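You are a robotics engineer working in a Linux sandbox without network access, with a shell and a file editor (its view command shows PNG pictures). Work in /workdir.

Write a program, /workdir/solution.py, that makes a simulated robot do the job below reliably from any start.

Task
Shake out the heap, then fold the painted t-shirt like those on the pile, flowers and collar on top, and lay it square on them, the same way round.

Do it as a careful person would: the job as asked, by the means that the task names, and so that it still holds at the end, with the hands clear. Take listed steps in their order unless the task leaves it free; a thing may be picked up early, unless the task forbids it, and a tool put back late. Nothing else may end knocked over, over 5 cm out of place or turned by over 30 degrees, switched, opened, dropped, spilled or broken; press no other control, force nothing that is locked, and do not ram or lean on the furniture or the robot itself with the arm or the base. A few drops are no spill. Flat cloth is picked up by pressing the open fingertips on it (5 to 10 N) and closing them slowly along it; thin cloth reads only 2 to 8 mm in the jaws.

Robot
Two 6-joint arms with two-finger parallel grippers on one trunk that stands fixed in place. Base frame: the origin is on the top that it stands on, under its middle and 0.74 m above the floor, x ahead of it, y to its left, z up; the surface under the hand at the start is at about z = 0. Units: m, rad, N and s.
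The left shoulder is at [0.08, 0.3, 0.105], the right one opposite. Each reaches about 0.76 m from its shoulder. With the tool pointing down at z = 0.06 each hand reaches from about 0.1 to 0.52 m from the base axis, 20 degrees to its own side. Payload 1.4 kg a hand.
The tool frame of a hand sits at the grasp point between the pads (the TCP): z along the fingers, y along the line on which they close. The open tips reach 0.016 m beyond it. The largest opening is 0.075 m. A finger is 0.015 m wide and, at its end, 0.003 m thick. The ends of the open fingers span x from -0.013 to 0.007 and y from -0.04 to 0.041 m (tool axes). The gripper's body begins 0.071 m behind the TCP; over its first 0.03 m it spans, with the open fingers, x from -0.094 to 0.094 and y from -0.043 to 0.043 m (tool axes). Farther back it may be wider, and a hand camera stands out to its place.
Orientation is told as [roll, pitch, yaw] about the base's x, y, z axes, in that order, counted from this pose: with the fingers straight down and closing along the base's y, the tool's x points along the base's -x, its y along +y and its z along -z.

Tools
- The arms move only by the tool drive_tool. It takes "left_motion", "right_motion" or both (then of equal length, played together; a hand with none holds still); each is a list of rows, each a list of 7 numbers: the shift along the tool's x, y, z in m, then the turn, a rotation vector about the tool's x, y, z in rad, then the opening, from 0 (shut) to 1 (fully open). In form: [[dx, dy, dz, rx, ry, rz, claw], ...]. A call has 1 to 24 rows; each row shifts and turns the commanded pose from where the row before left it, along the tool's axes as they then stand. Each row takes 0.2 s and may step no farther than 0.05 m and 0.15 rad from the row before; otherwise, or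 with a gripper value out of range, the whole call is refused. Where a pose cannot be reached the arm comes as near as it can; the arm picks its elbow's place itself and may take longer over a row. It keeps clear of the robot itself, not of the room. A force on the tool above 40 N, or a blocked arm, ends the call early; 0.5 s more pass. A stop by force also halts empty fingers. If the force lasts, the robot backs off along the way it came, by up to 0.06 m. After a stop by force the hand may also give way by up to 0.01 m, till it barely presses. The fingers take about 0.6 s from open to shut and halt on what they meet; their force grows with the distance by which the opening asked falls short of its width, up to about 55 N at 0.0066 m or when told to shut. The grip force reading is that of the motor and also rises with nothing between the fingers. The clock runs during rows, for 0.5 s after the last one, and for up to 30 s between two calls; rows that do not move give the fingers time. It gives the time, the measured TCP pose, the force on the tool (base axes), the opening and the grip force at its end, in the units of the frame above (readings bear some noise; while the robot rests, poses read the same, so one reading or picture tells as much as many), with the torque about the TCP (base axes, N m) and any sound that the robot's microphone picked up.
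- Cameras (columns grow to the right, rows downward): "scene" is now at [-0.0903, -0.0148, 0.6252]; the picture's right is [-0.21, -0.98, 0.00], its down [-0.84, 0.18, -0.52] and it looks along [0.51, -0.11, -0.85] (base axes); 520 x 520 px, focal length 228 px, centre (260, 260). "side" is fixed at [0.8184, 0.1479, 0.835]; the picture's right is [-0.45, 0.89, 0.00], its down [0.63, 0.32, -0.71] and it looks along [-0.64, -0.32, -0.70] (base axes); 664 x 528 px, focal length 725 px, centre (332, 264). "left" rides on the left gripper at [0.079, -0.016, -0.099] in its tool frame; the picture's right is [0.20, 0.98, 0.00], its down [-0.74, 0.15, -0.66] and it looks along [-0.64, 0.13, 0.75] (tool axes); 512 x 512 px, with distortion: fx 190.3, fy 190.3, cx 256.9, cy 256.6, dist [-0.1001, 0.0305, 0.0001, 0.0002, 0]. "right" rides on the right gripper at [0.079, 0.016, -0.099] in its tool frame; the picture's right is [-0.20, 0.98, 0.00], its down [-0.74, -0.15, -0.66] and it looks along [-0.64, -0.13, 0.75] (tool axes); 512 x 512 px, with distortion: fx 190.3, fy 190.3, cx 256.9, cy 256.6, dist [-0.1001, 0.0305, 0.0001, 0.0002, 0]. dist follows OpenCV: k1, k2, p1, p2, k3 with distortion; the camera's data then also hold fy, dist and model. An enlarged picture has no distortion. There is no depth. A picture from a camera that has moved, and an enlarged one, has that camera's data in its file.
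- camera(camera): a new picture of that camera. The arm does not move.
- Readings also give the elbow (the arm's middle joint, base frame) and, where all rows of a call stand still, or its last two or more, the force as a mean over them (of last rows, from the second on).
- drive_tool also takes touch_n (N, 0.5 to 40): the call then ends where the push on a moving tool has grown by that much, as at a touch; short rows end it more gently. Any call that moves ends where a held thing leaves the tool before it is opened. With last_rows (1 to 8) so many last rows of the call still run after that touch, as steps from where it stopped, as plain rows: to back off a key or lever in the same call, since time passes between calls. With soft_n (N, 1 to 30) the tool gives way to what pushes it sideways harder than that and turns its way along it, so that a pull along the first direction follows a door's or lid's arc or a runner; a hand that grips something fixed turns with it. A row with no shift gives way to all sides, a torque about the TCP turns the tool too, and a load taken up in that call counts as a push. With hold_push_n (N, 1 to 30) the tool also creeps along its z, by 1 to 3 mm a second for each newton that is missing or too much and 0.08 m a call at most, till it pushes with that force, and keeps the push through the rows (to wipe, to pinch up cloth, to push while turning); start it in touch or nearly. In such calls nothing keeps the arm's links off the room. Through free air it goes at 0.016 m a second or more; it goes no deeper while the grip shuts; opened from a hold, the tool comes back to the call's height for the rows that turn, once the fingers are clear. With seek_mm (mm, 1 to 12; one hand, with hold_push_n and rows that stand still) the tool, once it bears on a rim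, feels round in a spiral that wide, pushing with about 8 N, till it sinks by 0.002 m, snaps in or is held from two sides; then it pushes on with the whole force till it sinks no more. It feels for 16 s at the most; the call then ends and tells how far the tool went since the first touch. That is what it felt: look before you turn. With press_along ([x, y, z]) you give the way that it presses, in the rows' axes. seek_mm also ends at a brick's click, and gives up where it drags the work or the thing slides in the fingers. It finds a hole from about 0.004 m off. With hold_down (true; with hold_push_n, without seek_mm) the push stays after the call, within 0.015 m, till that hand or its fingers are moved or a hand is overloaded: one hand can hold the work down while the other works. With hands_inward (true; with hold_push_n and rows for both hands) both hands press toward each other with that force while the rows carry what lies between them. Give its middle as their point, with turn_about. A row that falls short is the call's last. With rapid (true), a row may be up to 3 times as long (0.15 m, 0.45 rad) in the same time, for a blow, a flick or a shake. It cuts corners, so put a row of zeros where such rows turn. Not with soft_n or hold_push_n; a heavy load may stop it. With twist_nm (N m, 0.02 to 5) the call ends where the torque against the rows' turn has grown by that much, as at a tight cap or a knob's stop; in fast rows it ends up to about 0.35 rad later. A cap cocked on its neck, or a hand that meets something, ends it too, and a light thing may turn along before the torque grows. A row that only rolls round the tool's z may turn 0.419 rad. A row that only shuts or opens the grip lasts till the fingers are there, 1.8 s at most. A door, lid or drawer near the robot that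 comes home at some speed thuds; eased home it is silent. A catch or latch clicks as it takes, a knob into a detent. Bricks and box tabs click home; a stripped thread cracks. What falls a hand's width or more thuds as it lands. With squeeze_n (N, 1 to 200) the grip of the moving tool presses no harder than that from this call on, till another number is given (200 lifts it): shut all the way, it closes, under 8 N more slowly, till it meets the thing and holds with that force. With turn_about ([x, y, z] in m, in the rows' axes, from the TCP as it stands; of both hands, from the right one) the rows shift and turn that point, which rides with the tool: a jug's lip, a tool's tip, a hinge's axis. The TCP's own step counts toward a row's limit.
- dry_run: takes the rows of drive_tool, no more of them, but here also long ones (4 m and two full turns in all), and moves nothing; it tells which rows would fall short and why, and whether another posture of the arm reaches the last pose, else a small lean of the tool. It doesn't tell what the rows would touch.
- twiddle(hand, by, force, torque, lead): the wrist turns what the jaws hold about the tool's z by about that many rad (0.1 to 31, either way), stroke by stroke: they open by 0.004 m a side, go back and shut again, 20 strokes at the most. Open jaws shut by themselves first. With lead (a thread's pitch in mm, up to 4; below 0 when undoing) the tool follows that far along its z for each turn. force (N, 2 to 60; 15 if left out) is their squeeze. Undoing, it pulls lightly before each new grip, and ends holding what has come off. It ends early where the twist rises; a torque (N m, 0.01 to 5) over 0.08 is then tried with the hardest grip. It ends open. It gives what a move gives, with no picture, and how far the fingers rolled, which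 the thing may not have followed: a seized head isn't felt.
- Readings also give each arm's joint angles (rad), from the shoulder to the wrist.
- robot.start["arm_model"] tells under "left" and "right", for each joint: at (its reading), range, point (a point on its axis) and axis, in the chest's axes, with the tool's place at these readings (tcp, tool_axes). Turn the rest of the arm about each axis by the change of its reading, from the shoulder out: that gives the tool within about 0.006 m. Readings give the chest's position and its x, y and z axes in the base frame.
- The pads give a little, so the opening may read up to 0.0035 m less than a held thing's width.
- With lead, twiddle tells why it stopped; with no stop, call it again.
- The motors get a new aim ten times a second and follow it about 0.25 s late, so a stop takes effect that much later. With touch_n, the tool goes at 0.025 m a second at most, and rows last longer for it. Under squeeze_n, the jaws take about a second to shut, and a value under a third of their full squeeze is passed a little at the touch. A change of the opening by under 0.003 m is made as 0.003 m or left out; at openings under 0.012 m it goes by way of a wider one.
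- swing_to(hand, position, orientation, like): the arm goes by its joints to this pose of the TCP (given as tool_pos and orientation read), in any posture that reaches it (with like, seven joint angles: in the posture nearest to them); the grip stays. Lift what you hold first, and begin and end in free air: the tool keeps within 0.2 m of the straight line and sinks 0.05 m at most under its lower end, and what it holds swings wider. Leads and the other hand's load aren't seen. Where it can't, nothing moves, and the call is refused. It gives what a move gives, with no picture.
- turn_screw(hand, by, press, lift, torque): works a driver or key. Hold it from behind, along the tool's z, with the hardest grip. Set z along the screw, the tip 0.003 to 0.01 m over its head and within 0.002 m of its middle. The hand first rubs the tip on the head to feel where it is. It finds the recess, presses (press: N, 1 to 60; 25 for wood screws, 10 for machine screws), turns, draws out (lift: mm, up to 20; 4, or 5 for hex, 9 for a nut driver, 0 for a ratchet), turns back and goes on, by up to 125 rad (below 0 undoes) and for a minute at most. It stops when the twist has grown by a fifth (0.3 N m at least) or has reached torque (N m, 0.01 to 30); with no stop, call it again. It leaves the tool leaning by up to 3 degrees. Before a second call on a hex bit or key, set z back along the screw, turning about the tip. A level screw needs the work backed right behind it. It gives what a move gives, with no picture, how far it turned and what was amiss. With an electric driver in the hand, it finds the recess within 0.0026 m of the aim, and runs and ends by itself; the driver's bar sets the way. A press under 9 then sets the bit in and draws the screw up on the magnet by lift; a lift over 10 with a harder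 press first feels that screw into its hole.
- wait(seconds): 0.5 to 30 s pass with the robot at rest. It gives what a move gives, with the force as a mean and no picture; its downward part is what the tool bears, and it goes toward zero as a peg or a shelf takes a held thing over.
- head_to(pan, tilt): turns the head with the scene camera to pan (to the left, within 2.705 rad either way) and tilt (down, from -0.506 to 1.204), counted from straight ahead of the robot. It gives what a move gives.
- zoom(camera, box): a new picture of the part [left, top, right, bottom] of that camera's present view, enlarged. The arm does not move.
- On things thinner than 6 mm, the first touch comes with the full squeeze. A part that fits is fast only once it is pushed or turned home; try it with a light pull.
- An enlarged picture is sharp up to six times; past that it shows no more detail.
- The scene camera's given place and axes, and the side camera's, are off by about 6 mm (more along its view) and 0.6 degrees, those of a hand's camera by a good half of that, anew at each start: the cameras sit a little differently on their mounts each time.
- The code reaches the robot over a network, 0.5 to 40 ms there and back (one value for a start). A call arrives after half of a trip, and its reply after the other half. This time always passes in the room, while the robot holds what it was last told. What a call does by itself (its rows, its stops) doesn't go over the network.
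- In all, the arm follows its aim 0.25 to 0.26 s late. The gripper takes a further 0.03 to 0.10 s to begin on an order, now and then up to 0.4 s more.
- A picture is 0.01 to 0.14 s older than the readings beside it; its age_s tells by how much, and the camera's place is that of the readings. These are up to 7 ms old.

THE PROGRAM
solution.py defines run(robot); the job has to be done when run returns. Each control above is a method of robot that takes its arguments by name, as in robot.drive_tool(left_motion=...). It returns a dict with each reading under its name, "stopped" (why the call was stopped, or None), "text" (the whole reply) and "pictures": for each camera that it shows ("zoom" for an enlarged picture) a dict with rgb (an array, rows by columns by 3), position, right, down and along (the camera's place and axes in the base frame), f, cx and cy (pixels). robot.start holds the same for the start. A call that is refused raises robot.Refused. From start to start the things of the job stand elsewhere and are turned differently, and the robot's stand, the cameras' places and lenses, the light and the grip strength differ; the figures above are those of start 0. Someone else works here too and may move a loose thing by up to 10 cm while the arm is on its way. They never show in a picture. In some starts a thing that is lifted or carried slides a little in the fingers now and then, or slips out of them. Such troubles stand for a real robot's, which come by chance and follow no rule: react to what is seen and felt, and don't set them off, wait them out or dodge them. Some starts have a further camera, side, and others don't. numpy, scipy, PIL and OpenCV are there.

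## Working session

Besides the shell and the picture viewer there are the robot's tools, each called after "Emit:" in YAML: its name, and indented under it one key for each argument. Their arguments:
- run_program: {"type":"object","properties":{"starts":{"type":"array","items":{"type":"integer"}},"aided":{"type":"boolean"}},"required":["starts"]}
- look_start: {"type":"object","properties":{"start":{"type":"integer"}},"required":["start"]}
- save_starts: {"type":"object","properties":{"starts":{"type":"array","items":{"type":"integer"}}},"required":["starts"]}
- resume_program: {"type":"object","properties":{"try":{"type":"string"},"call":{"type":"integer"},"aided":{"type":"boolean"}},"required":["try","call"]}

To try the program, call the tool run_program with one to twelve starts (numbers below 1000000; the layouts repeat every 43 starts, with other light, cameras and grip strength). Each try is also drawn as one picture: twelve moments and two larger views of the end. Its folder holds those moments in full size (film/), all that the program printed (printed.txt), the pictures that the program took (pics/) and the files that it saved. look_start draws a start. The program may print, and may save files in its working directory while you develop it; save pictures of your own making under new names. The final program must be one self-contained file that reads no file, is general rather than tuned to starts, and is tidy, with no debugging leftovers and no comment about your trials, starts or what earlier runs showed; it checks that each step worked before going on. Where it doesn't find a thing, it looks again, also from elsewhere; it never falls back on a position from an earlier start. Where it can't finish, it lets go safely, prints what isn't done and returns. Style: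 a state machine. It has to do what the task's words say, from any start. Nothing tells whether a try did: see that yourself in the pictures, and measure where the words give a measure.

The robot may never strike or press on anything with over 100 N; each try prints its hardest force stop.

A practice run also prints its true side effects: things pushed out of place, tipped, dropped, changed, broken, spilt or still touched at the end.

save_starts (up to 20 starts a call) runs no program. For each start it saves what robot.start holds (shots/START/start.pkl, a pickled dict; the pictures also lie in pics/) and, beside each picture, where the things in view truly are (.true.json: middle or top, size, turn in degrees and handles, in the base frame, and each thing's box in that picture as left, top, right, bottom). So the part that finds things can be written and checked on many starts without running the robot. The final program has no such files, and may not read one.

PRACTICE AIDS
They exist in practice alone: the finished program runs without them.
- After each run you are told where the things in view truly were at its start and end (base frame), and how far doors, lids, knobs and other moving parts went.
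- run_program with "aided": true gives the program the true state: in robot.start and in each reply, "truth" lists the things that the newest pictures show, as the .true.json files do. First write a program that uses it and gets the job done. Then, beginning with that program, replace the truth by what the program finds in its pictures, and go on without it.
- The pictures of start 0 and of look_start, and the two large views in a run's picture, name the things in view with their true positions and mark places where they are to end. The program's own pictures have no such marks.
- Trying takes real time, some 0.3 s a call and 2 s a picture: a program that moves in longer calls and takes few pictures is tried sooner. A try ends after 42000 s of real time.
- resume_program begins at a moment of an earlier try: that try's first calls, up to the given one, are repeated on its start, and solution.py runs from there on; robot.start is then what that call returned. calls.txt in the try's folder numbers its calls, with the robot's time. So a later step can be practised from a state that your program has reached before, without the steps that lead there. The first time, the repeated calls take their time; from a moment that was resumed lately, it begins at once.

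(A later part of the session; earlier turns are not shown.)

```bash
cd /workdir && ls && ls dev runs && wc -l dev/*.py && cat dev/p1.py
```

```text
__pycache__
dev
pics
runs
shots
solution.py
start0
dev:
bot.py
e1.py
e2.py
e3.py
e4.py
e5.py
fake.py
fk.sh
hook.py
kin.py
lib.py
lib0.py
m.png
m2.png
mk.sh
mont.py
ortho.py
osheet0.png
osheet1.png
osheet2.png
p1.py
p2.py
p3.py
p4.py
sheet.py
sheet0.png
sheet1.png
sheet2.png
t1.py
t10.py
t11.py
t2.py
t3.py
t4.py
t5.py
t6.py
t7.py
t8.py
t9.py

runs:
002_start1
004_start5
005_start0
005_start16
005_start2
005_start5
006_start0
006_start11
006_start13
006_start17
006_start2
006_start21
006_start7
006_start9
007_start13
007_start15
007_start2
008_start0
008_start11
008_start2
008_start21
008_start7
008_start9
009_start0
009_start1
010_start0
010_start11
010_start2
010_start21
010_start7
010_start9
011_start0
011_start16
011_start2
011_start3
011_start7
011_start9
012_start2
012_start26
012_start9
013_start0
013_start16
013_start17
013_start2
013_start21
013_start3
013_start7
013_start9
014_start0
014_start1
014_start15
014_start7
   79 dev/bot.py
    8 dev/e1.py
   34 dev/e2.py
   18 dev/e3.py
   31 dev/e4.py
   61 dev/e5.py
   33 dev/fake.py
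   31 dev/hook.py
   46 dev/kin.py
   11 dev/lib.py
   39 dev/lib0.py
   13 dev/mont.py
   34 dev/ortho.py
  208 dev/p1.py
  239 dev/p2.py
  267 dev/p3.py
  162 dev/p4.py
   19 dev/sheet.py
   15 dev/t1.py
   11 dev/t10.py
    9 dev/t11.py
   17 dev/t2.py
   40 dev/t3.py
   13 dev/t4.py
   12 dev/t5.py
   16 dev/t6.py
   20 dev/t7.py
   33 dev/t8.py
   19 dev/t9.py
 1538 total
"""Shake out a t-shirt, fold it like those on the pile and lay it on them."""
import cv2
import numpy as np
from scipy import ndimage
from scipy.optimize import least_squares
from scipy.spatial.transform import Rotation

HANDS = ("left", "right")
OTHER = {"left": "right", "right": "left"}
SIDE = {"left": 1.0, "right": -1.0}
UP = np.array([0.0, 0.0, 1.0])


class Setback(Exception):
    """A step did not work; the state machine looks again and decides anew."""


# ---------------------------------------------------------------- geometry

def unit(v):
    return np.asarray(v, float) / max(np.linalg.norm(v), 1e-9)


def norm(v):
    return np.linalg.norm(v, axis=-1)


def across(v):
    return np.stack([-v[..., 1], v[..., 0]], -1)


def heading(angle):
    return np.stack([np.cos(angle), np.sin(angle)], -1)


def bearing(v):
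    return np.arctan2(v[..., 1], v[..., 0])


def wrap(angle):
    return (angle + np.pi) % (2 * np.pi) - np.pi


def at(xy, z):
    xy = np.asarray(xy, float)
    return np.stack(np.broadcast_arrays(xy[..., 0], xy[..., 1], z), -1)


def turn(axis, angle):
    """Rotation matrices about the x (0), y (1) or z (2) axis."""
    angle = np.asarray(angle, float)
    i, j = (axis + 1) % 3, (axis + 2) % 3
    m = np.zeros(angle.shape + (3, 3))
    m[..., axis, axis] = 1
    m[..., i, i] = m[..., j, j] = np.cos(angle)
    m[..., j, i] = np.sin(angle)
    m[..., i, j] = -np.sin(angle)
    return m


def rotvec(start, end):
    return Rotation.from_matrix(start.T @ end).as_rotvec()


# -------------------------------------------------------------- kinematics
# Poses are those of the point between the fingertips.

DOWN = np.diag([-1.0, 1.0, -1.0])
BASE = {"left": np.array([0.06, 0.3]), "right": np.array([0.06, -0.3])}
SHOULDER = (0.02, 0.105)
UPPER_ARM, FOREARM, FOREARM_BEND, WRIST = 0.264, 0.2522, 0.2402, 0.074
TIP = np.array([0.002, 0.0, 0.016])
WRIST_TO_TIP = np.array([0.044, 0.0, 0.1663]) + TIP
JOINT_LOW = np.array([-2.5, -1.536, 0.5, -1.536, -1.536, -2.059])
JOINT_HIGH = np.array([2.5, 2.059, 3.054, 1.536, 1.536, 2.059])
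OPENING = 0.075


def inverse(hand, point, axes):
    """Joint angles for one pose or a stack of them; a straight elbow if too far."""
    wrist = point - axes @ WRIST_TO_TIP
    dx, dy = wrist[..., 0] - BASE[hand][0], wrist[..., 1] - BASE[hand][1]
    swing = np.arctan2(dy, dx)
    m = turn(2, -swing) @ axes
    pitch = (np.arctan2(m[..., 0, 2], m[..., 2, 2]) + 1.2) % (2 * np.pi) - 1.2
    out = np.hypot(dx, dy) - SHOULDER[0] - WRIST * np.sin(pitch)
    up = wrist[..., 2] - SHOULDER[1] - WRIST * np.cos(pitch)
    bend = np.arccos(np.clip((out ** 2 + up ** 2 - UPPER_ARM ** 2 - FOREARM ** 2)
                             / (2 * UPPER_ARM * FOREARM), -1, 1))
    shoulder = np.arctan2(out, up) - np.arctan2(FOREARM * np.sin(bend), UPPER_ARM + FOREARM * np.cos(bend))
    elbow = bend + FOREARM_BEND
    return np.stack([swing, shoulder, elbow, pitch - shoulder - elbow,
                     -np.arcsin(np.clip(m[..., 1, 2], -1, 1)),
                     np.arctan2(m[..., 1, 0], m[..., 1, 1])], -1)


BALLS = np.array([0.095, 0.046, 0.035, 0.055, 0.05, 0.05, 0.04, 0.048, 0.035, 0.046, 0.05, 0.037, 0.015, 0.012])
POLE = np.array([[0.0, 0.0, 0.02], [-0.01, 0.0, 0.08], [-0.025, 0.0, 0.16], [-0.04, 0.0, 0.24], [-0.055, 0.0, 0.32]])
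POLE_BALLS = np.array([0.06, 0.04, 0.04, 0.03, 0.025])


def forward(hand, q):
    """Fingertip point, tool axes and the middles of the balls that wrap the arm from foot to tip."""
    swing = q[..., 0]

    def link(length, angle):
        return length * np.stack([np.sin(angle) * np.cos(swing), np.sin(angle) * np.sin(swing), np.cos(angle)], -1)

    fore = q[..., 1] + q[..., 2]
    pitch = fore + q[..., 3]
    axes = turn(2, swing) @ turn(1, pitch) @ turn(0, q[..., 4]) @ turn(2, q[..., 5])
    shoulder = at(BASE[hand], SHOULDER[1]) + link(SHOULDER[0], np.pi / 2 + 0 * swing)
    elbow = shoulder + link(UPPER_ARM, q[..., 1])
    hump = elbow + link(0.04, fore - np.pi / 2)
    end = elbow + link(FOREARM, fore - FOREARM_BEND)
    wrist = end + link(WRIST, pitch)
    tip = wrist + axes @ WRIST_TO_TIP
    balls = [at(BASE[hand], 0.02) + 0 * tip, shoulder, (2 * shoulder + elbow) / 3, (shoulder + 2 * elbow) / 3,
             hump, (2 * hump + end) / 3, (hump + 2 * end) / 3, end, wrist, wrist + link(0.04, pitch - np.pi / 2),
             tip + axes @ [-0.048, 0, -0.11], tip + axes @ [-0.017, 0, -0.056],
             tip + axes @ [0.077, -0.016 * SIDE[hand], -0.115], tip + axes @ [0, 0, -0.006]]
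    return tip, axes, np.stack(balls, -2)


def gap(these, their_radii, those, radii):
    """The least gap between two sets of balls."""
    return (norm(these[..., :, None, :] - those[..., None, :, :]) - their_radii[:, None] - radii).min((-1, -2))


def crowding(left, right):
    """By how much the two arms in these poses come too near each other."""
    balls = [forward(hand, inverse(hand, *pose))[2] for hand, pose in zip(HANDS, (left, right))]
    return (0.03 - gap(balls[0], BALLS, balls[1], BALLS)).clip(0)


class Room:
    """The table top as four edges, and the walls that stand along some of them."""
    SHELF_DEPTH, SHELF_HEIGHT = 0.115, 0.435

    def __init__(self, normals, offsets, walled):
        self.normals, self.offsets, self.walled = normals, offsets, walled

    def inside(self, xy):
        """How far points lie inside the table's edges."""
        return (self.offsets - np.asarray(xy)[..., :2] @ self.normals.T).min(-1)

    def clearance(self, balls):
        """The least gap between the arm and a wall, or a shelf that the wall may carry."""
        apart = self.offsets[self.walled] - balls[..., 4:, :2] @ self.normals[self.walled].T
        beside, below = apart - self.SHELF_DEPTH, self.SHELF_HEIGHT - balls[..., 4:, 2:]
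        shelf = np.where((beside > 0) & (below > 0), np.hypot(beside, below), np.maximum(beside, below))
        return (np.minimum(apart - 0.02, shelf) - BALLS[4:, None]).min((-1, -2), initial=1.0)

    def fault(self, hand, point, axes):
        """Zero where the arm can take a pose in safety, else a measure of what is amiss."""
        q = inverse(hand, point, axes)
        tip, _, balls = forward(hand, q)
        limits = np.maximum(JOINT_LOW + 0.08 - q, q - JOINT_HIGH + 0.08).clip(0).sum(-1)
        low = (BALLS[4:-1] - 0.005 - balls[..., 4:-1, 2]).clip(0).max(-1)
        own = np.minimum(gap(balls[..., 7:, :], BALLS[7:], balls[..., :4, :], BALLS[:4]) - 0.008,
                         gap(balls[..., 4:, :], BALLS[4:], POLE, POLE_BALLS) - 0.012)
        outward = point[..., :2] - BASE[hand]
        folded = (0.07 - ((balls[..., 8, :2] - BASE[hand]) * outward).sum(-1) / (norm(outward) + 1e-6)).clip(0)
        return (folded + 0.3 * limits + (norm(tip - point) - 1e-4).clip(0) + low
                + 4 * (0.005 - self.clearance(balls)).clip(0) + (-own).clip(0)
                + (0.175 - norm(outward)).clip(0))

    def lean(self, hand, point, angles):
        """The attitude leant in or out as little as lets the arm reach the point, and the fault left."""
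        angles = np.clip(angles, [-1.2, -1.3, -1.9], [2.2, 1.3, 1.9])
        if self.fault(hand, point, tool_axes(hand, point, angles)) == 0:
            return angles, 0.0
        options = np.tile(angles, (90, 1))
        options[:, 0] = np.linspace(-0.8, 2.0, 90)
        faults = self.fault(hand, point, tool_axes(hand, point, options))
        best = np.argmin(faults * 60 + np.abs(options[:, 0] - angles[0]))
        return options[best], faults[best]


def tool_axes(hand, point, angles):
    """Tool axes from an attitude: outward tilt, sideways tilt and roll in the arm's own plane."""
    angles = np.asarray(angles, float)
    return (turn(2, bearing(np.asarray(point)[..., :2] - BASE[hand])) @ turn(1, np.pi - angles[..., 0])
            @ turn(0, angles[..., 1]) @ turn(2, angles[..., 2]))


def attitude(hand, point, axes):
    m = turn(2, -bearing(np.asarray(point)[..., :2] - BASE[hand])) @ axes
    return np.stack([np.arctan2(m[..., 0, 2], -m[..., 2, 2]), -np.arcsin(np.clip(m[..., 1, 2], -1, 1)),
                     np.arctan2(m[..., 1, 0], m[..., 1, 1])], -1)


class Reach:
    """A table of how hard it is for each hand to bring its fingertips to a point."""
    LOW, STEP, SHAPE = np.array([-0.06, -0.57, 0.0]), np.array([0.03, 0.03, 0.08]), (29, 39, 9)

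    def __init__(self, room):
        points = self.LOW + self.STEP * np.moveaxis(np.indices(self.SHAPE), 0, -1)
        tilts = np.r_[-0.6:0.7:0.2, 0.9:2.0:0.25]
        self.costs = {}
        for hand in HANDS:
            costs = [100 * room.fault(hand, points, tool_axes(hand, points, [tilt, 0, 0]))
                     + 1.5 * (abs(tilt) - 0.2 - 4 * points[..., 2]).clip(0) for tilt in tilts]
            self.costs[hand] = np.min(costs, 0).clip(0, 10)

    def cost(self, hand, points):
        cells = np.moveaxis((points - self.LOW) / self.STEP, -1, 0)
        return ndimage.map_coordinates(self.costs[hand], cells.reshape(3, -1), order=1, cval=10).reshape(cells.shape[1:])
```

```bash
cd /workdir && cat dev/p2.py
```

```text
# ------------------------------------------------------------------ vision

class Grid:
    """A view from straight above: rows run against x, columns against y."""

    def __init__(self, x_range, y_range, step):
        self.step = step
        self.corner = np.array([x_range[1], y_range[1]])
        rows, cols = np.mgrid[:round((x_range[1] - x_range[0]) / step), :round((y_range[1] - y_range[0]) / step)]
        self.xy = self.corner - step * np.stack([rows, cols], -1)
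        self.shape = rows.shape

    def cell(self, xy):
        return (self.corner - np.asarray(xy)[..., :2]) / self.step

    def sample(self, image, xy):
        cell = np.moveaxis(self.cell(xy), -1, 0)
        flat = ndimage.map_coordinates(image.astype(np.float32, copy=False), cell.reshape(2, -1), order=1, mode="nearest")
        return flat.reshape(cell.shape[1:])

    def fill(self, polygon):
        mask = np.zeros(self.shape, np.uint8)
        cv2.fillPoly(mask, [np.round(self.cell(polygon)[:, ::-1] * 16).astype(np.int32)], 1, shift=4)
        return mask > 0

    def depth(self, mask):
        """Signed distance to the mask's rim, positive inside."""
        inner, outer = (cv2.distanceTransform(m.astype(np.uint8), cv2.DIST_L2, 5) for m in (mask, ~mask))
        return np.where(mask, inner - 0.5, 0.5 - outer).clip(-1e3, 1e3) * np.float32(self.step)

    def outline(self, mask):
        """The largest outer contour, counterclockwise from above."""
        contours = cv2.findContours(mask.astype(np.uint8), cv2.RETR_EXTERNAL, cv2.CHAIN_APPROX_NONE)[0]
        return self.corner - self.step * max(contours, key=cv2.contourArea)[:, 0, ::-1]

    def area(self, mask):
        return mask.sum() * self.step ** 2


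def project(picture, points, error=np.zeros(6)):
    """Pixels of points; error is the turn and shift of the camera on its mount."""
    d = (points - picture["position"] - error[3:]) @ Rotation.from_rotvec(error[:3]).as_matrix()
    depth = np.maximum(d @ picture["along"], 1e-3)
    return np.stack([d @ picture["right"] / depth * picture["f"] + picture["cx"],
                     d @ picture["down"] / depth * picture["f"] + picture["cy"]], -1)


def top_view(picture, grid, z=0.0, error=np.zeros(6)):
    """The picture laid on a level plane, and where on that plane it shows anything."""
    pixels = project(picture, np.dstack([grid.xy, np.full(grid.shape, z)]), error).astype(np.float32)
    height, width = picture["rgb"].shape[:2]
    seen = ((pixels > 0) & (pixels < [width - 1, height - 1])).all(-1)
    return cv2.remap(picture["rgb"], pixels, None, cv2.INTER_LINEAR, borderMode=cv2.BORDER_REPLICATE), seen


def hues(rgb, blur=1.0):
    """Blueness and greenness, which shade does not change."""
    red, green, blue = np.moveaxis(np.log(cv2.GaussianBlur(rgb.astype(np.float32), (0, 0), blur) + 8), -1, 0)
    return blue - red, green - (blue + red) / 2


def blobs(mask, least):
    """The connected parts of at least so many cells, the largest first."""
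    count, labels, stats, _ = cv2.connectedComponentsWithStats(mask.astype(np.uint8))
    order = 1 + np.argsort(-stats[1:, cv2.CC_STAT_AREA])
    return [labels == i for i in order if stats[i, cv2.CC_STAT_AREA] >= least]


def morph(mask, operation, radius):
    kernel = cv2.getStructuringElement(cv2.MORPH_ELLIPSE, (2 * radius + 1, 2 * radius + 1))
    return cv2.morphologyEx(mask.astype(np.uint8), operation, kernel) > 0


def find_table(picture):
    """The room around the table, and the blueness of the table top in this light."""
    grid = Grid((-0.6, 1.2), (-1.0, 1.0), 0.006)
    rgb, seen = top_view(picture, grid)
    blue, green = hues(rgb, 1.5)
    x, y = np.moveaxis(grid.xy, -1, 0)
    near = seen & (np.abs(x - 0.08) < 0.1) & (np.abs(y) < 0.18) & (blue < np.median(blue[seen]) + 0.15)
    near &= rgb[..., 1] > 0.7 * np.median(rgb[..., 1][near])
    table_blue = np.median(blue[near])
    blue, green = blue - table_blue, green - np.median(green[near])
    lit = seen & (rgb[..., 1] > 0.6 * np.median(rgb[..., 1][near])) & (blue < 0.12)
    votes = np.where((blue > -0.09) & (green > -0.028), 1.0, -1.0)[lit][::3]
    points = grid.xy[lit][::3]

    def rectangle(angle):
        normals = np.array([heading(angle + k * np.pi / 2) for k in range(4)])
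        spans, offsets, steps = points @ normals.T, np.full(4, 0.3), np.arange(0, 1.2, 0.005)
        for k in list(range(4)) * 2:
            within = (np.delete(spans - offsets, k, 1) < 0).all(1)
            gain = np.cumsum(np.histogram(spans[within, k], steps, weights=votes[within])[0])
            offsets[k] = steps[1 + np.argmax(gain)]
        return votes[(spans < offsets).all(1)].sum(), angle, normals, offsets

    rough = max(map(rectangle, np.radians(np.arange(0, 90, 5))), key=lambda r: r[0])[1]
    normals, offsets = max(map(rectangle, rough + np.radians(np.arange(-3, 3.1, 0.5))), key=lambda r: r[0])[2:]
    beyond = grid.xy @ normals.T - offsets
    walled = np.zeros(4, bool)
    for k in range(4):
        strip = (beyond[..., k] > 0.02) & (beyond[..., k] < 0.1) & (np.delete(beyond, k, -1) < 0).all(-1)
        floor = (blue[strip & seen] < -0.1).sum()
        shown = (strip & seen).sum()
        walled[k] = floor <= 0.15 * shown and (shown > 0.1 * strip.sum() or normals[k, 0] > -0.3)
    return Room(normals, offsets, walled), table_blue


def find_fingertip(picture, tip, pointing):
    """The pixel where the shut fingers end, as a sharp dark wedge near the given point; None if unclear."""
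    expected = project(picture, tip)
    way = unit(expected - project(picture, tip - 0.05 * pointing))
    millimetre = np.array([way, across(way)]) * 0.001 * picture["f"] / norm(tip - picture["position"])
    pixels = expected + np.moveaxis(np.mgrid[-50:50:0.5, -50:50:0.5], 0, -1) @ millimetre
    light = np.log(cv2.GaussianBlur(picture["rgb"].max(2).astype(np.float32), (0, 0), 1.5) + 8)
    light = cv2.remap(light, pixels.astype(np.float32), None, cv2.INTER_LINEAR, borderMode=cv2.BORDER_REPLICATE)

    def beside(ahead, aside):
        return light[44 + 2 * ahead:156 + 2 * ahead, 44 + 2 * aside:156 + 2 * aside]

    inside = np.max([beside(-1, 0), beside(-3, -1), beside(-3, 1), beside(-6, 0), beside(-12, 0), beside(-20, 0)], 0)
    ahead = np.min([beside(2, 0), beside(2, -4), beside(2, 4), beside(6, 0)], 0)
    flanks = np.min([beside(-2, -10), beside(-2, 10), beside(-7, -14), beside(-7, 14)], 0)
    contrast = np.minimum(ahead, flanks + 0.1) - inside
    if contrast.max() < 0.22:
        return None
    row, col = 44 + np.array(np.unravel_index(contrast.argmax(), contrast.shape))
    slope = np.gradient(light[row - 8:row - 3].mean(0))
    edges = col - 24 + np.argmin(slope[col - 24:col]), col + np.argmax(slope[col:col + 24])
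    return pixels[row, sum(edges) // 2] if 8 < edges[1] - edges[0] < 30 else None


class Eye:
    """The scene camera, which looks at the table through enlarged pictures."""
    GRID = Grid((-0.16, 0.86), (-0.62, 0.62), 0.002)

    def __init__(self, robot):
        self.robot = robot
        self.error = np.zeros(6)
        self.face(0.0, 0.98)
        self.room, self.table_blue = find_table(self.whole)

    def face(self, pan, tilt):
        self.robot.head_to(pan=pan, tilt=tilt)
        self.whole = self.robot.camera(camera="scene")["pictures"]["scene"]

    def close_up(self, points):
        """An enlarged picture that holds all the points."""
        pixels = project(self.whole, np.asarray(points), self.error)
        size = np.array(self.whole["rgb"].shape[1::-1])
        half = np.minimum(np.ptp(pixels, axis=0).max() / 2 + 2, size / 2)
        middle = np.clip((pixels.min(0) + pixels.max(0)) / 2, half, size - half)
        box = [float(v) for v in (*(middle - half), *(middle + half))]
        return self.robot.zoom(camera="scene", box=box)["pictures"]["zoom"]

    def uncovered(self, points, balls, radii):
        """By what angle points stand clear of the balls in the picture."""
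        rays, rims = points - self.whole["position"], balls - self.whole["position"]
        cosines = (rays / norm(rays)[..., None]) @ (rims / norm(rims)[:, None]).T
        return (np.arccos(cosines.clip(-1, 1)) - radii / norm(rims)).min(-1)

    def view(self, middle=(0.33, 0.0), radius=0.5):
        ring = [at(np.asarray(middle) + radius * heading(a), 0) for a in np.arange(12) * np.pi / 6]
        return View(self, self.close_up(ring))

    def onto_table(self, points):
        """Where raised points seem to lie on the table."""
        camera = self.whole["position"] + self.error[3:]
        return (camera + (points - camera) * camera[2] / (camera[2] - points[..., 2:]))[..., :2]

    def at_height(self, xy, z):
        """Where things at a height are that seem to lie on the table at xy."""
        camera = self.whole["position"] + self.error[3:]
        return camera[:2] + (xy - camera[:2]) * (1 - z / camera[2])


class View:
    """One picture laid on the table, split into cloth and painted flowers."""

    def __init__(self, eye, picture):
        self.grid, self.picture = eye.GRID, picture
        self.rgb, self.seen = top_view(picture, self.grid, 0.0, eye.error)
        blue, green = hues(self.rgb, 0.7)
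        blue -= eye.table_blue
        cloth = morph(self.seen & (blue > 0.47), cv2.MORPH_OPEN, 1)
        self.yellow = self.seen & (blue < -0.25) & (green > 0.08) & morph(cloth, cv2.MORPH_DILATE, 6)
        self.cloth = ndimage.binary_fill_holes(morph(cloth | self.yellow, cv2.MORPH_CLOSE, 2))
        self.flowers = np.array([self.grid.xy[part].mean(0) for part in blobs(self.yellow, 8)]).reshape(-1, 2)


class Pile:
    """The folded shirts: a box whose own y axis points to the collar."""
    HEIGHT = 0.042

    def __init__(self, eye, view):
        self.eye = eye
        fits = []
        for part in blobs(view.cloth, 5000):
            flowers = eye.at_height(view.grid.xy[part & view.yellow], self.HEIGHT)
            if len(flowers) > 100:
                fits.append((*self.fit(view.grid, part), flowers))
        if not fits or min(fit[0] for fit in fits) > 0.007:
            raise Setback("the pile is not to be seen")
        _, (x, y, angle, width, length), flowers = min(fits, key=lambda fit: fit[0])
        if width > length:
            angle, width, length = angle + np.pi / 2, length, width
        self.middle, self.size = np.array([x, y]), np.array([width, length]) + 0.012
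        self.angle = angle + np.pi * ((flowers.mean(0) - self.middle) @ across(heading(angle)) > 0)
        self.flowers = (flowers[::3] - self.middle) @ self.axes

    @property
    def axes(self):
        return turn(2, self.angle)[:2, :2]

    def shadow(self, x, y, angle, width, length, heights=(0.022, 0.032)):
        """Where the box's eight corners seem to lie on the table."""
        corners = np.array([[1, 1], [-1, 1], [-1, -1], [1, -1]]) * [width / 2, length / 2] @ turn(2, angle)[:2, :2].T + [x, y]
        return np.vstack([self.eye.onto_table(at(corners, z)) for z in heights])

    def fit(self, grid, part):
        rim = grid.outline(part)[::3]
        (x, y), (width, length), degrees = cv2.minAreaRect(self.eye.at_height(rim, self.HEIGHT / 2).astype(np.float32))

        def misfit(box):
            ways = np.array([heading(box[2] + k * np.pi / 2) for k in range(4)])
            return (rim @ ways.T - (self.shadow(*box) @ ways.T).max(0)).max(1)

        box = least_squares(misfit, [x, y, np.radians(degrees), width, length], loss="cauchy", f_scale=0.002, max_nfev=25).x
        return np.abs(misfit(box)).mean(), box

    def mask(self, grid):
        points = self.shadow(*self.middle, self.angle, *(self.size + 0.014), (0.0, 0.036))
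        return grid.fill(cv2.convexHull(points.astype(np.float32))[:, 0])

    def distance(self, xy):
        """How far points lie from the pile; below zero on it."""
        return (np.abs((np.asarray(xy)[..., :2] - self.middle) @ self.axes) - self.size / 2).max(-1)
```

```bash
cd /workdir && cat dev/p3.py
```

```text
# ------------------------------------------------------------------ motion

def leg(step=0.048, rows=1, curved=False, **goals):
    """A stretch of way, straight or curved round the arm's foot.

    Each hand's goal is (point, axes, jaw), with None for no change.
    """
    return step, rows, curved, goals


class Arms:
    """Both arms, commanded by where their fingertips are to be."""

    def __init__(self, robot, room):
        self.robot, self.room = robot, room
        self.reply = robot.start
        self.error = {hand: np.zeros(9) for hand in HANDS}
        self.sent = {hand: self.reading(hand) for hand in HANDS}
        self.wish = {hand: self.sent[hand][1] for hand in HANDS}
        self.jaw = {hand: OPENING for hand in HANDS}

    def reading(self, hand):
        roll, pitch, yaw = self.reply[hand + "_orientation"]
        axes = turn(2, yaw) @ turn(1, pitch) @ turn(0, roll) @ DOWN
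        return np.array(self.reply[hand + "_tool_pos"]) + axes @ TIP, axes

    @staticmethod
    def corrected(hand, pose, error):
        """The true pose behind a reading, given offsets of the joints and a shift."""
        tip, axes, _ = forward(hand, inverse(hand, *pose) + error[:6])
        return tip + error[6:], axes

    def uncorrected(self, hand, point, axes):
        error = self.error[hand]
        return forward(hand, inverse(hand, point - error[6:], axes) - error[:6])[:2]

    def pose(self, hand):
        return self.corrected(hand, self.reading(hand), self.error[hand])

    def aim(self, hand):
        return self.corrected(hand, self.sent[hand], self.error[hand])

    def balls(self, hand):
        return forward(hand, inverse(hand, *self.pose(hand)))[2]

    def width(self, hand):
        return self.reply[hand + "_grip_width"]

    def stretch(self, hand, start, end, count, curved):
        """Poses along a leg, each leant as far as reach and walls demand."""
        poses = []
        a, b = start[0][:2] - BASE[hand], end[0][:2] - BASE[hand]
        for share in np.arange(1, count + 1) / count:
            point = start[0] + share * (end[0] - start[0])
            if curved:
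                point[:2] = BASE[hand] + (heading(bearing(a) + share * (bearing(b) - bearing(a)))
                                          * (norm(a) + share * (norm(b) - norm(a))))
            angles, _ = self.room.lean(hand, point, start[1] + share * (end[1] - start[1]))
            poses.append((point, tool_axes(hand, point, angles)))
        return poses

    def plan(self, legs, unchecked=0):
        """The poses of each hand row by row, its last wish for axes, and the worst fault on the way."""
        ways = {hand: [(*self.aim(hand), self.jaw[hand])] for hand in HANDS}
        wishes = dict(self.wish)
        for number, (step, count, curved, goals) in enumerate(legs):
            if number == unchecked:
                checked = len(ways["left"]) - 1
            most = 0.3 if step > 0.05 else 0.14
            ends = {}
            for hand, (point, wish, _) in goals.items():
                if point is None and wish is None:
                    continue
                here, axes, _ = ways[hand][-1]
                point = here if point is None else np.asarray(point, float)
                wishes[hand] = wishes[hand] if wish is None else wish
                now, angles = attitude(hand, here, axes), attitude(hand, point, wishes[hand])
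                if wish is None:
                    angles[2] = now[2] + wrap(angles[2] - now[2])
                ends[hand] = (here, now), (point, self.room.lean(hand, point, angles)[0])
                count = max(count, int(np.ceil(norm(point - here) / step)))
            for _ in range(3):
                poses = {hand: self.stretch(hand, *ends[hand], count, curved) if hand in ends
                         else [ways[hand][-1][:2]] * count for hand in HANDS}
                turned = max(norm(rotvec(a[1], b[1])) for hand in HANDS
                             for a, b in zip(ways[hand][-1:] + poses[hand], poses[hand]))
                if turned <= most or count > 16:
                    break
                count = min(int(np.ceil(count * turned / most)), count + 8)
            for hand in HANDS:
                first, last = ways[hand][-1][2], goals.get(hand, [None])[-1]
                jaws = np.linspace(first, first if last is None else last, len(poses[hand]) + 1)[1:]
                ways[hand] += [(*pose, jaw) for pose, jaw in zip(poses[hand], jaws)]
        stacks = [[np.array(part) for part in zip(*ways[hand])][:2] for hand in HANDS]
        faults = [self.room.fault(hand, *stack) for hand, stack in zip(HANDS, stacks)] + [crowding(*stacks)]
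        self.why = [(float(round(f.max(), 3)), stacks[i % 2][0][f.argmax()].round(2).tolist()) for i, f in enumerate(faults)]
        moved = [hand for hand in HANDS if any(hand in each[-1] for each in legs)]
        return {hand: ways[hand][1:] for hand in moved}, wishes, max((f[checked:] - f[0]).max() for f in faults)

    def rows(self, ways, most_shift, most_turn):
        """Relative rows for drive_tool; a step that is too long is cut up."""
        rows = {hand: [] for hand in ways}
        last = {hand: (self.sent[hand][0] - self.sent[hand][1] @ TIP, self.sent[hand][1]) for hand in ways}
        for poses in zip(*ways.values()):
            goals = {hand: (point - axes @ TIP, axes, jaw) for hand, (point, axes, jaw) in zip(ways, poses)}
            parts = int(max(max(norm(goals[hand][0] - last[hand][0]) / most_shift,
                                norm(rotvec(last[hand][1], goals[hand][1])) / most_turn) for hand in ways)) + 1
            for hand, (point, axes, jaw) in goals.items():
                shift, spin = (point - last[hand][0]) / parts, rotvec(last[hand][1], axes) / parts
                frame = last[hand][1]
                for _ in range(parts):
                    rows[hand].append([float(v) for v in (*(frame.T @ shift), *spin, np.clip(jaw / OPENING, 0, 1))])
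                    frame = frame @ Rotation.from_rotvec(spin).as_matrix()
                last[hand] = point, axes
        return rows

    def move(self, *legs, **options):
        self.move_best([legs], **options)

    def move_best(self, routes, **options):
        """Play the first clear one of the routes, else the best if it is nearly clear."""
        plans = []
        for legs in routes:
            plans.append((*self.plan(legs), any(each[0] > 0.05 for each in legs)))
            if plans[-1][2] < 0.002:
                break
        ways, wishes, fault, rapid = min(plans, key=lambda plan: plan[2])
        if fault > 0.02:
            print("FAULT", fault, self.why)
            raise Setback("the arms have no clear way")
        ways = {hand: [(*self.uncorrected(hand, point, axes), jaw) for point, axes, jaw in way]
                for hand, way in ways.items()}
        rows = self.rows(ways, *((0.149, 0.449) if rapid else (0.0499, 0.149)))
        self.wish = wishes
        if rapid:
            options["rapid"] = True
        for first in range(0, max(map(len, rows.values())), 24):
            part = {hand + "_motion": rows[hand][first:first + 24] for hand in rows}
            self.reply = self.robot.drive_tool(**part, **options)
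            short = [hand for hand in ways if hand + " hand out of reach" in self.reply["text"]]
            if self.reply["stopped"] or (short and first + 24 < len(rows[short[0]])):
                for hand in ways:
                    self.sent[hand], self.jaw[hand] = self.reading(hand), part[hand + "_motion"][-1][6] * OPENING
                raise Setback(self.reply["stopped"] or "a hand fell short")
        for hand, way in ways.items():
            self.sent[hand], self.jaw[hand] = self.reading(hand) if short else way[-1][:2], way[-1][2]
        if any(norm(self.sent[hand][0] - way[-1][0]) > 0.05 for hand, way in ways.items()):
            raise Setback("a hand fell short")

    def give(self, hand, pose):
        """How far the soft joints let the fingertips rise for each newton from below."""
        q = inverse(hand, *pose)
        levers = (forward(hand, q + 0.01 * np.eye(6))[0][:, 2] - forward(hand, q)[0][2]) / 0.01
        return levers ** 2 @ (1 / np.array([80.0, 80.0, 80.0, 10.0, 10.0, 10.0]))

    def pinch_options(self, hand, point, closing, slack=0.3):
        """Axes with both fingertips level and closing near a direction, the best first, and their costs."""
        swerve, flip, tilt = (a.ravel() for a in np.meshgrid(
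            np.radians(np.arange(-90, 90, 10)), [0, np.pi], np.radians(np.arange(-54, 55, 6))))
        axes = turn(2, bearing(closing) - np.pi / 2 + swerve + flip) @ turn(1, tilt) @ DOWN
        faults = self.room.fault(hand, point, axes) + self.room.fault(hand, point + 0.03 * UP, axes)
        roll = attitude(hand, point, axes)[:, 2]
        costs = 1000 * faults + 0.1 * (swerve / slack) ** 2 + 2 * tilt ** 2 + 0.1 * roll ** 2 + 100 * (np.abs(roll) > 1.85)
        order = np.argsort(costs)
        return axes[order], costs[order]

    def travel(self, *then, **goals):
        """Go up if low, then round the arms' feet to goals in free air, by a detour if need be."""
        lifts = {hand: (at(self.aim(hand)[0], 0.09), None, None) for hand in goals if self.aim(hand)[0][2] < 0.07}
        first = [leg(0.07, **lifts)] if lifts else []
        routes = [[leg(0.08, curved=True, **goals)]]
        for radius, inward in ((0.3, 0.0), (0.42, 0.0), (0.3, 0.5), (0.24, 0.0), (0.4, 0.5)):
            bends = {}
            for hand, (point, axes, jaw) in goals.items():
                here, now = self.aim(hand)
                swing = (bearing(here[:2] - BASE[hand]) + bearing(point[:2] - BASE[hand])) / 2 - SIDE[hand] * inward
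                middle = at(BASE[hand] + radius * heading(swing), max(min(here[2], point[2]), 0.1))
                angles = (attitude(hand, here, now) + attitude(hand, point, axes)) / 2
                bends[hand] = middle, tool_axes(hand, middle, angles), jaw
            routes.append([leg(0.08, curved=True, **bends), leg(0.08, curved=True, **goals)])
        if len(goals) == 2:
            routes += [[leg(0.08, curved=True, **{hand: goals[hand]}) for hand in order] for order in (HANDS, HANDS[::-1])]
        self.move_best([[*first, *route, *then] for route in routes])

    def park(self, *hands):
        """Take hands out of the scene camera's view of the table."""
        goals = {}
        for hand in hands or HANDS:
            for x, y, z in ((0.14, 0.5, 0.09), (0.26, 0.38, 0.09), (0.29, 0.3, 0.09), (0.62, 0.33, 0.09), (0.6, 0.28, 0.09)):
                point = np.array([x, SIDE[hand] * y, z])
                way = np.linspace(at(BASE[hand] + [0.3, 0], z), point, 8)[1:]
                if x > 0.5 and self.room.lean(hand, point, np.zeros(3))[1] == 0:
                    break
                if self.room.fault(hand, way, tool_axes(hand, way, np.zeros(3))).max() < 0.001:
                    break
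            if norm(self.aim(hand)[0] - point) > 0.02:
                goals[hand] = point, tool_axes(hand, point, np.zeros(3)), None
        if goals:
            self.travel(**goals)


def calibrate(arms, eye):
    """Show the fingertips over free spots of the table, touch them, and fit the arms' and the camera's errors."""
    grid, room = eye.GRID, eye.room
    sights, touches = [], []
    for hand in HANDS:
        options = []
        for xy in np.mgrid[0.16:0.6:0.035, -0.3:0.31:0.035].reshape(2, -1).T:
            point = at(xy, 0.04)
            angles, fault = room.lean(hand, point, np.zeros(3))
            if fault > 0 or abs(angles[0]) > 0.5 or room.inside(xy) < 0.05:
                continue
            axes = tool_axes(hand, point, angles + np.outer([-0.9, -0.45, 0, 0.45, 0.9], UP))
            poses = {hand: (point, axes), OTHER[hand]: arms.aim(OTHER[hand])}
            faults = room.fault(hand, point, axes) + room.fault(hand, at(xy, 0), axes) + crowding(poses["left"], poses["right"])
            radii = BALLS + 0.035 * (np.arange(14) == 10) + 0.015 * (np.arange(14) == 12)
            margins = [min(eye.uncovered(point, np.delete(balls, [11, 13], 0), np.delete(radii, [11, 13])),
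                           eye.uncovered(point, arms.balls(OTHER[hand]), BALLS))
                       for balls in forward(hand, inverse(hand, point, axes))[2]] - 100 * faults
            if margins.max() > 0.02:
                options.append((point, axes[margins.argmax()]))
        tried, wanted = [], len(sights) + 6
        while len(sights) < wanted and len(tried) < 9:
            free = -grid.depth(eye.view().cloth)
            options = [(point, axes) for point, axes in options if grid.sample(free, point) > 0.05]
            if not options:
                break
            apart = [min([norm(point - t) for t in tried], default=-norm(point - [0.3, 0, 0])) for point, _ in options]
            point, axes = options.pop(int(np.argmax(apart)))
            tried.append(point)
            try:
                arms.travel(leg(0.03, **{hand: (point, None, None)}), **{hand: (at(point, 0.1), axes, 0.0)})
                pose = arms.reading(hand)
                picture = eye.close_up([pose[0] + 0.07 * at(heading(k * np.pi / 2), 0) for k in range(4)])
                pixel = find_fingertip(picture, pose[0], pose[1][:, 2])
                if pixel is not None:
                    sights.append((hand, pose, picture, pixel))
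                arms.move(leg(0.008, **{hand: (at(point, -0.008 - 4 * arms.give(hand, pose)), None, None)}))
                touches.append((hand, arms.reading(hand)))
            except Setback:
                continue
        arms.park(hand)
    fit_errors(arms, eye, sights, touches)
    return sights, touches


def fit_errors(arms, eye, sights, touches):
    spread = np.array([0.01] * 3 + [0.006] * 3 + ([0.015, 0.015, 0.02, 0.04, 0.04, 0.03] + [0.003] * 3) * 2)

    def misfit(x):
        errors = dict(zip(HANDS, x[6:].reshape(2, 9)))
        gaps = [Arms.corrected(hand, pose, errors[hand])[0][2] for hand, pose in touches]
        for hand, pose, picture, pixel in sights:
            point, _ = Arms.corrected(hand, pose, errors[hand])
            gaps += list((project(picture, point, x[:6]) - pixel) * norm(point - picture["position"]) / picture["f"])
        return np.array(gaps) / 0.002

    def soft(x):
        gaps = misfit(x * spread)
        return np.r_[gaps / (1 + (gaps / 2.5) ** 2) ** 0.35, x]

    x = least_squares(soft, np.zeros(24), max_nfev=12).x * spread
    eye.error = x[:6]
    arms.error = dict(zip(HANDS, x[6:].reshape(2, 9)))
    return misfit(x) * 2
```

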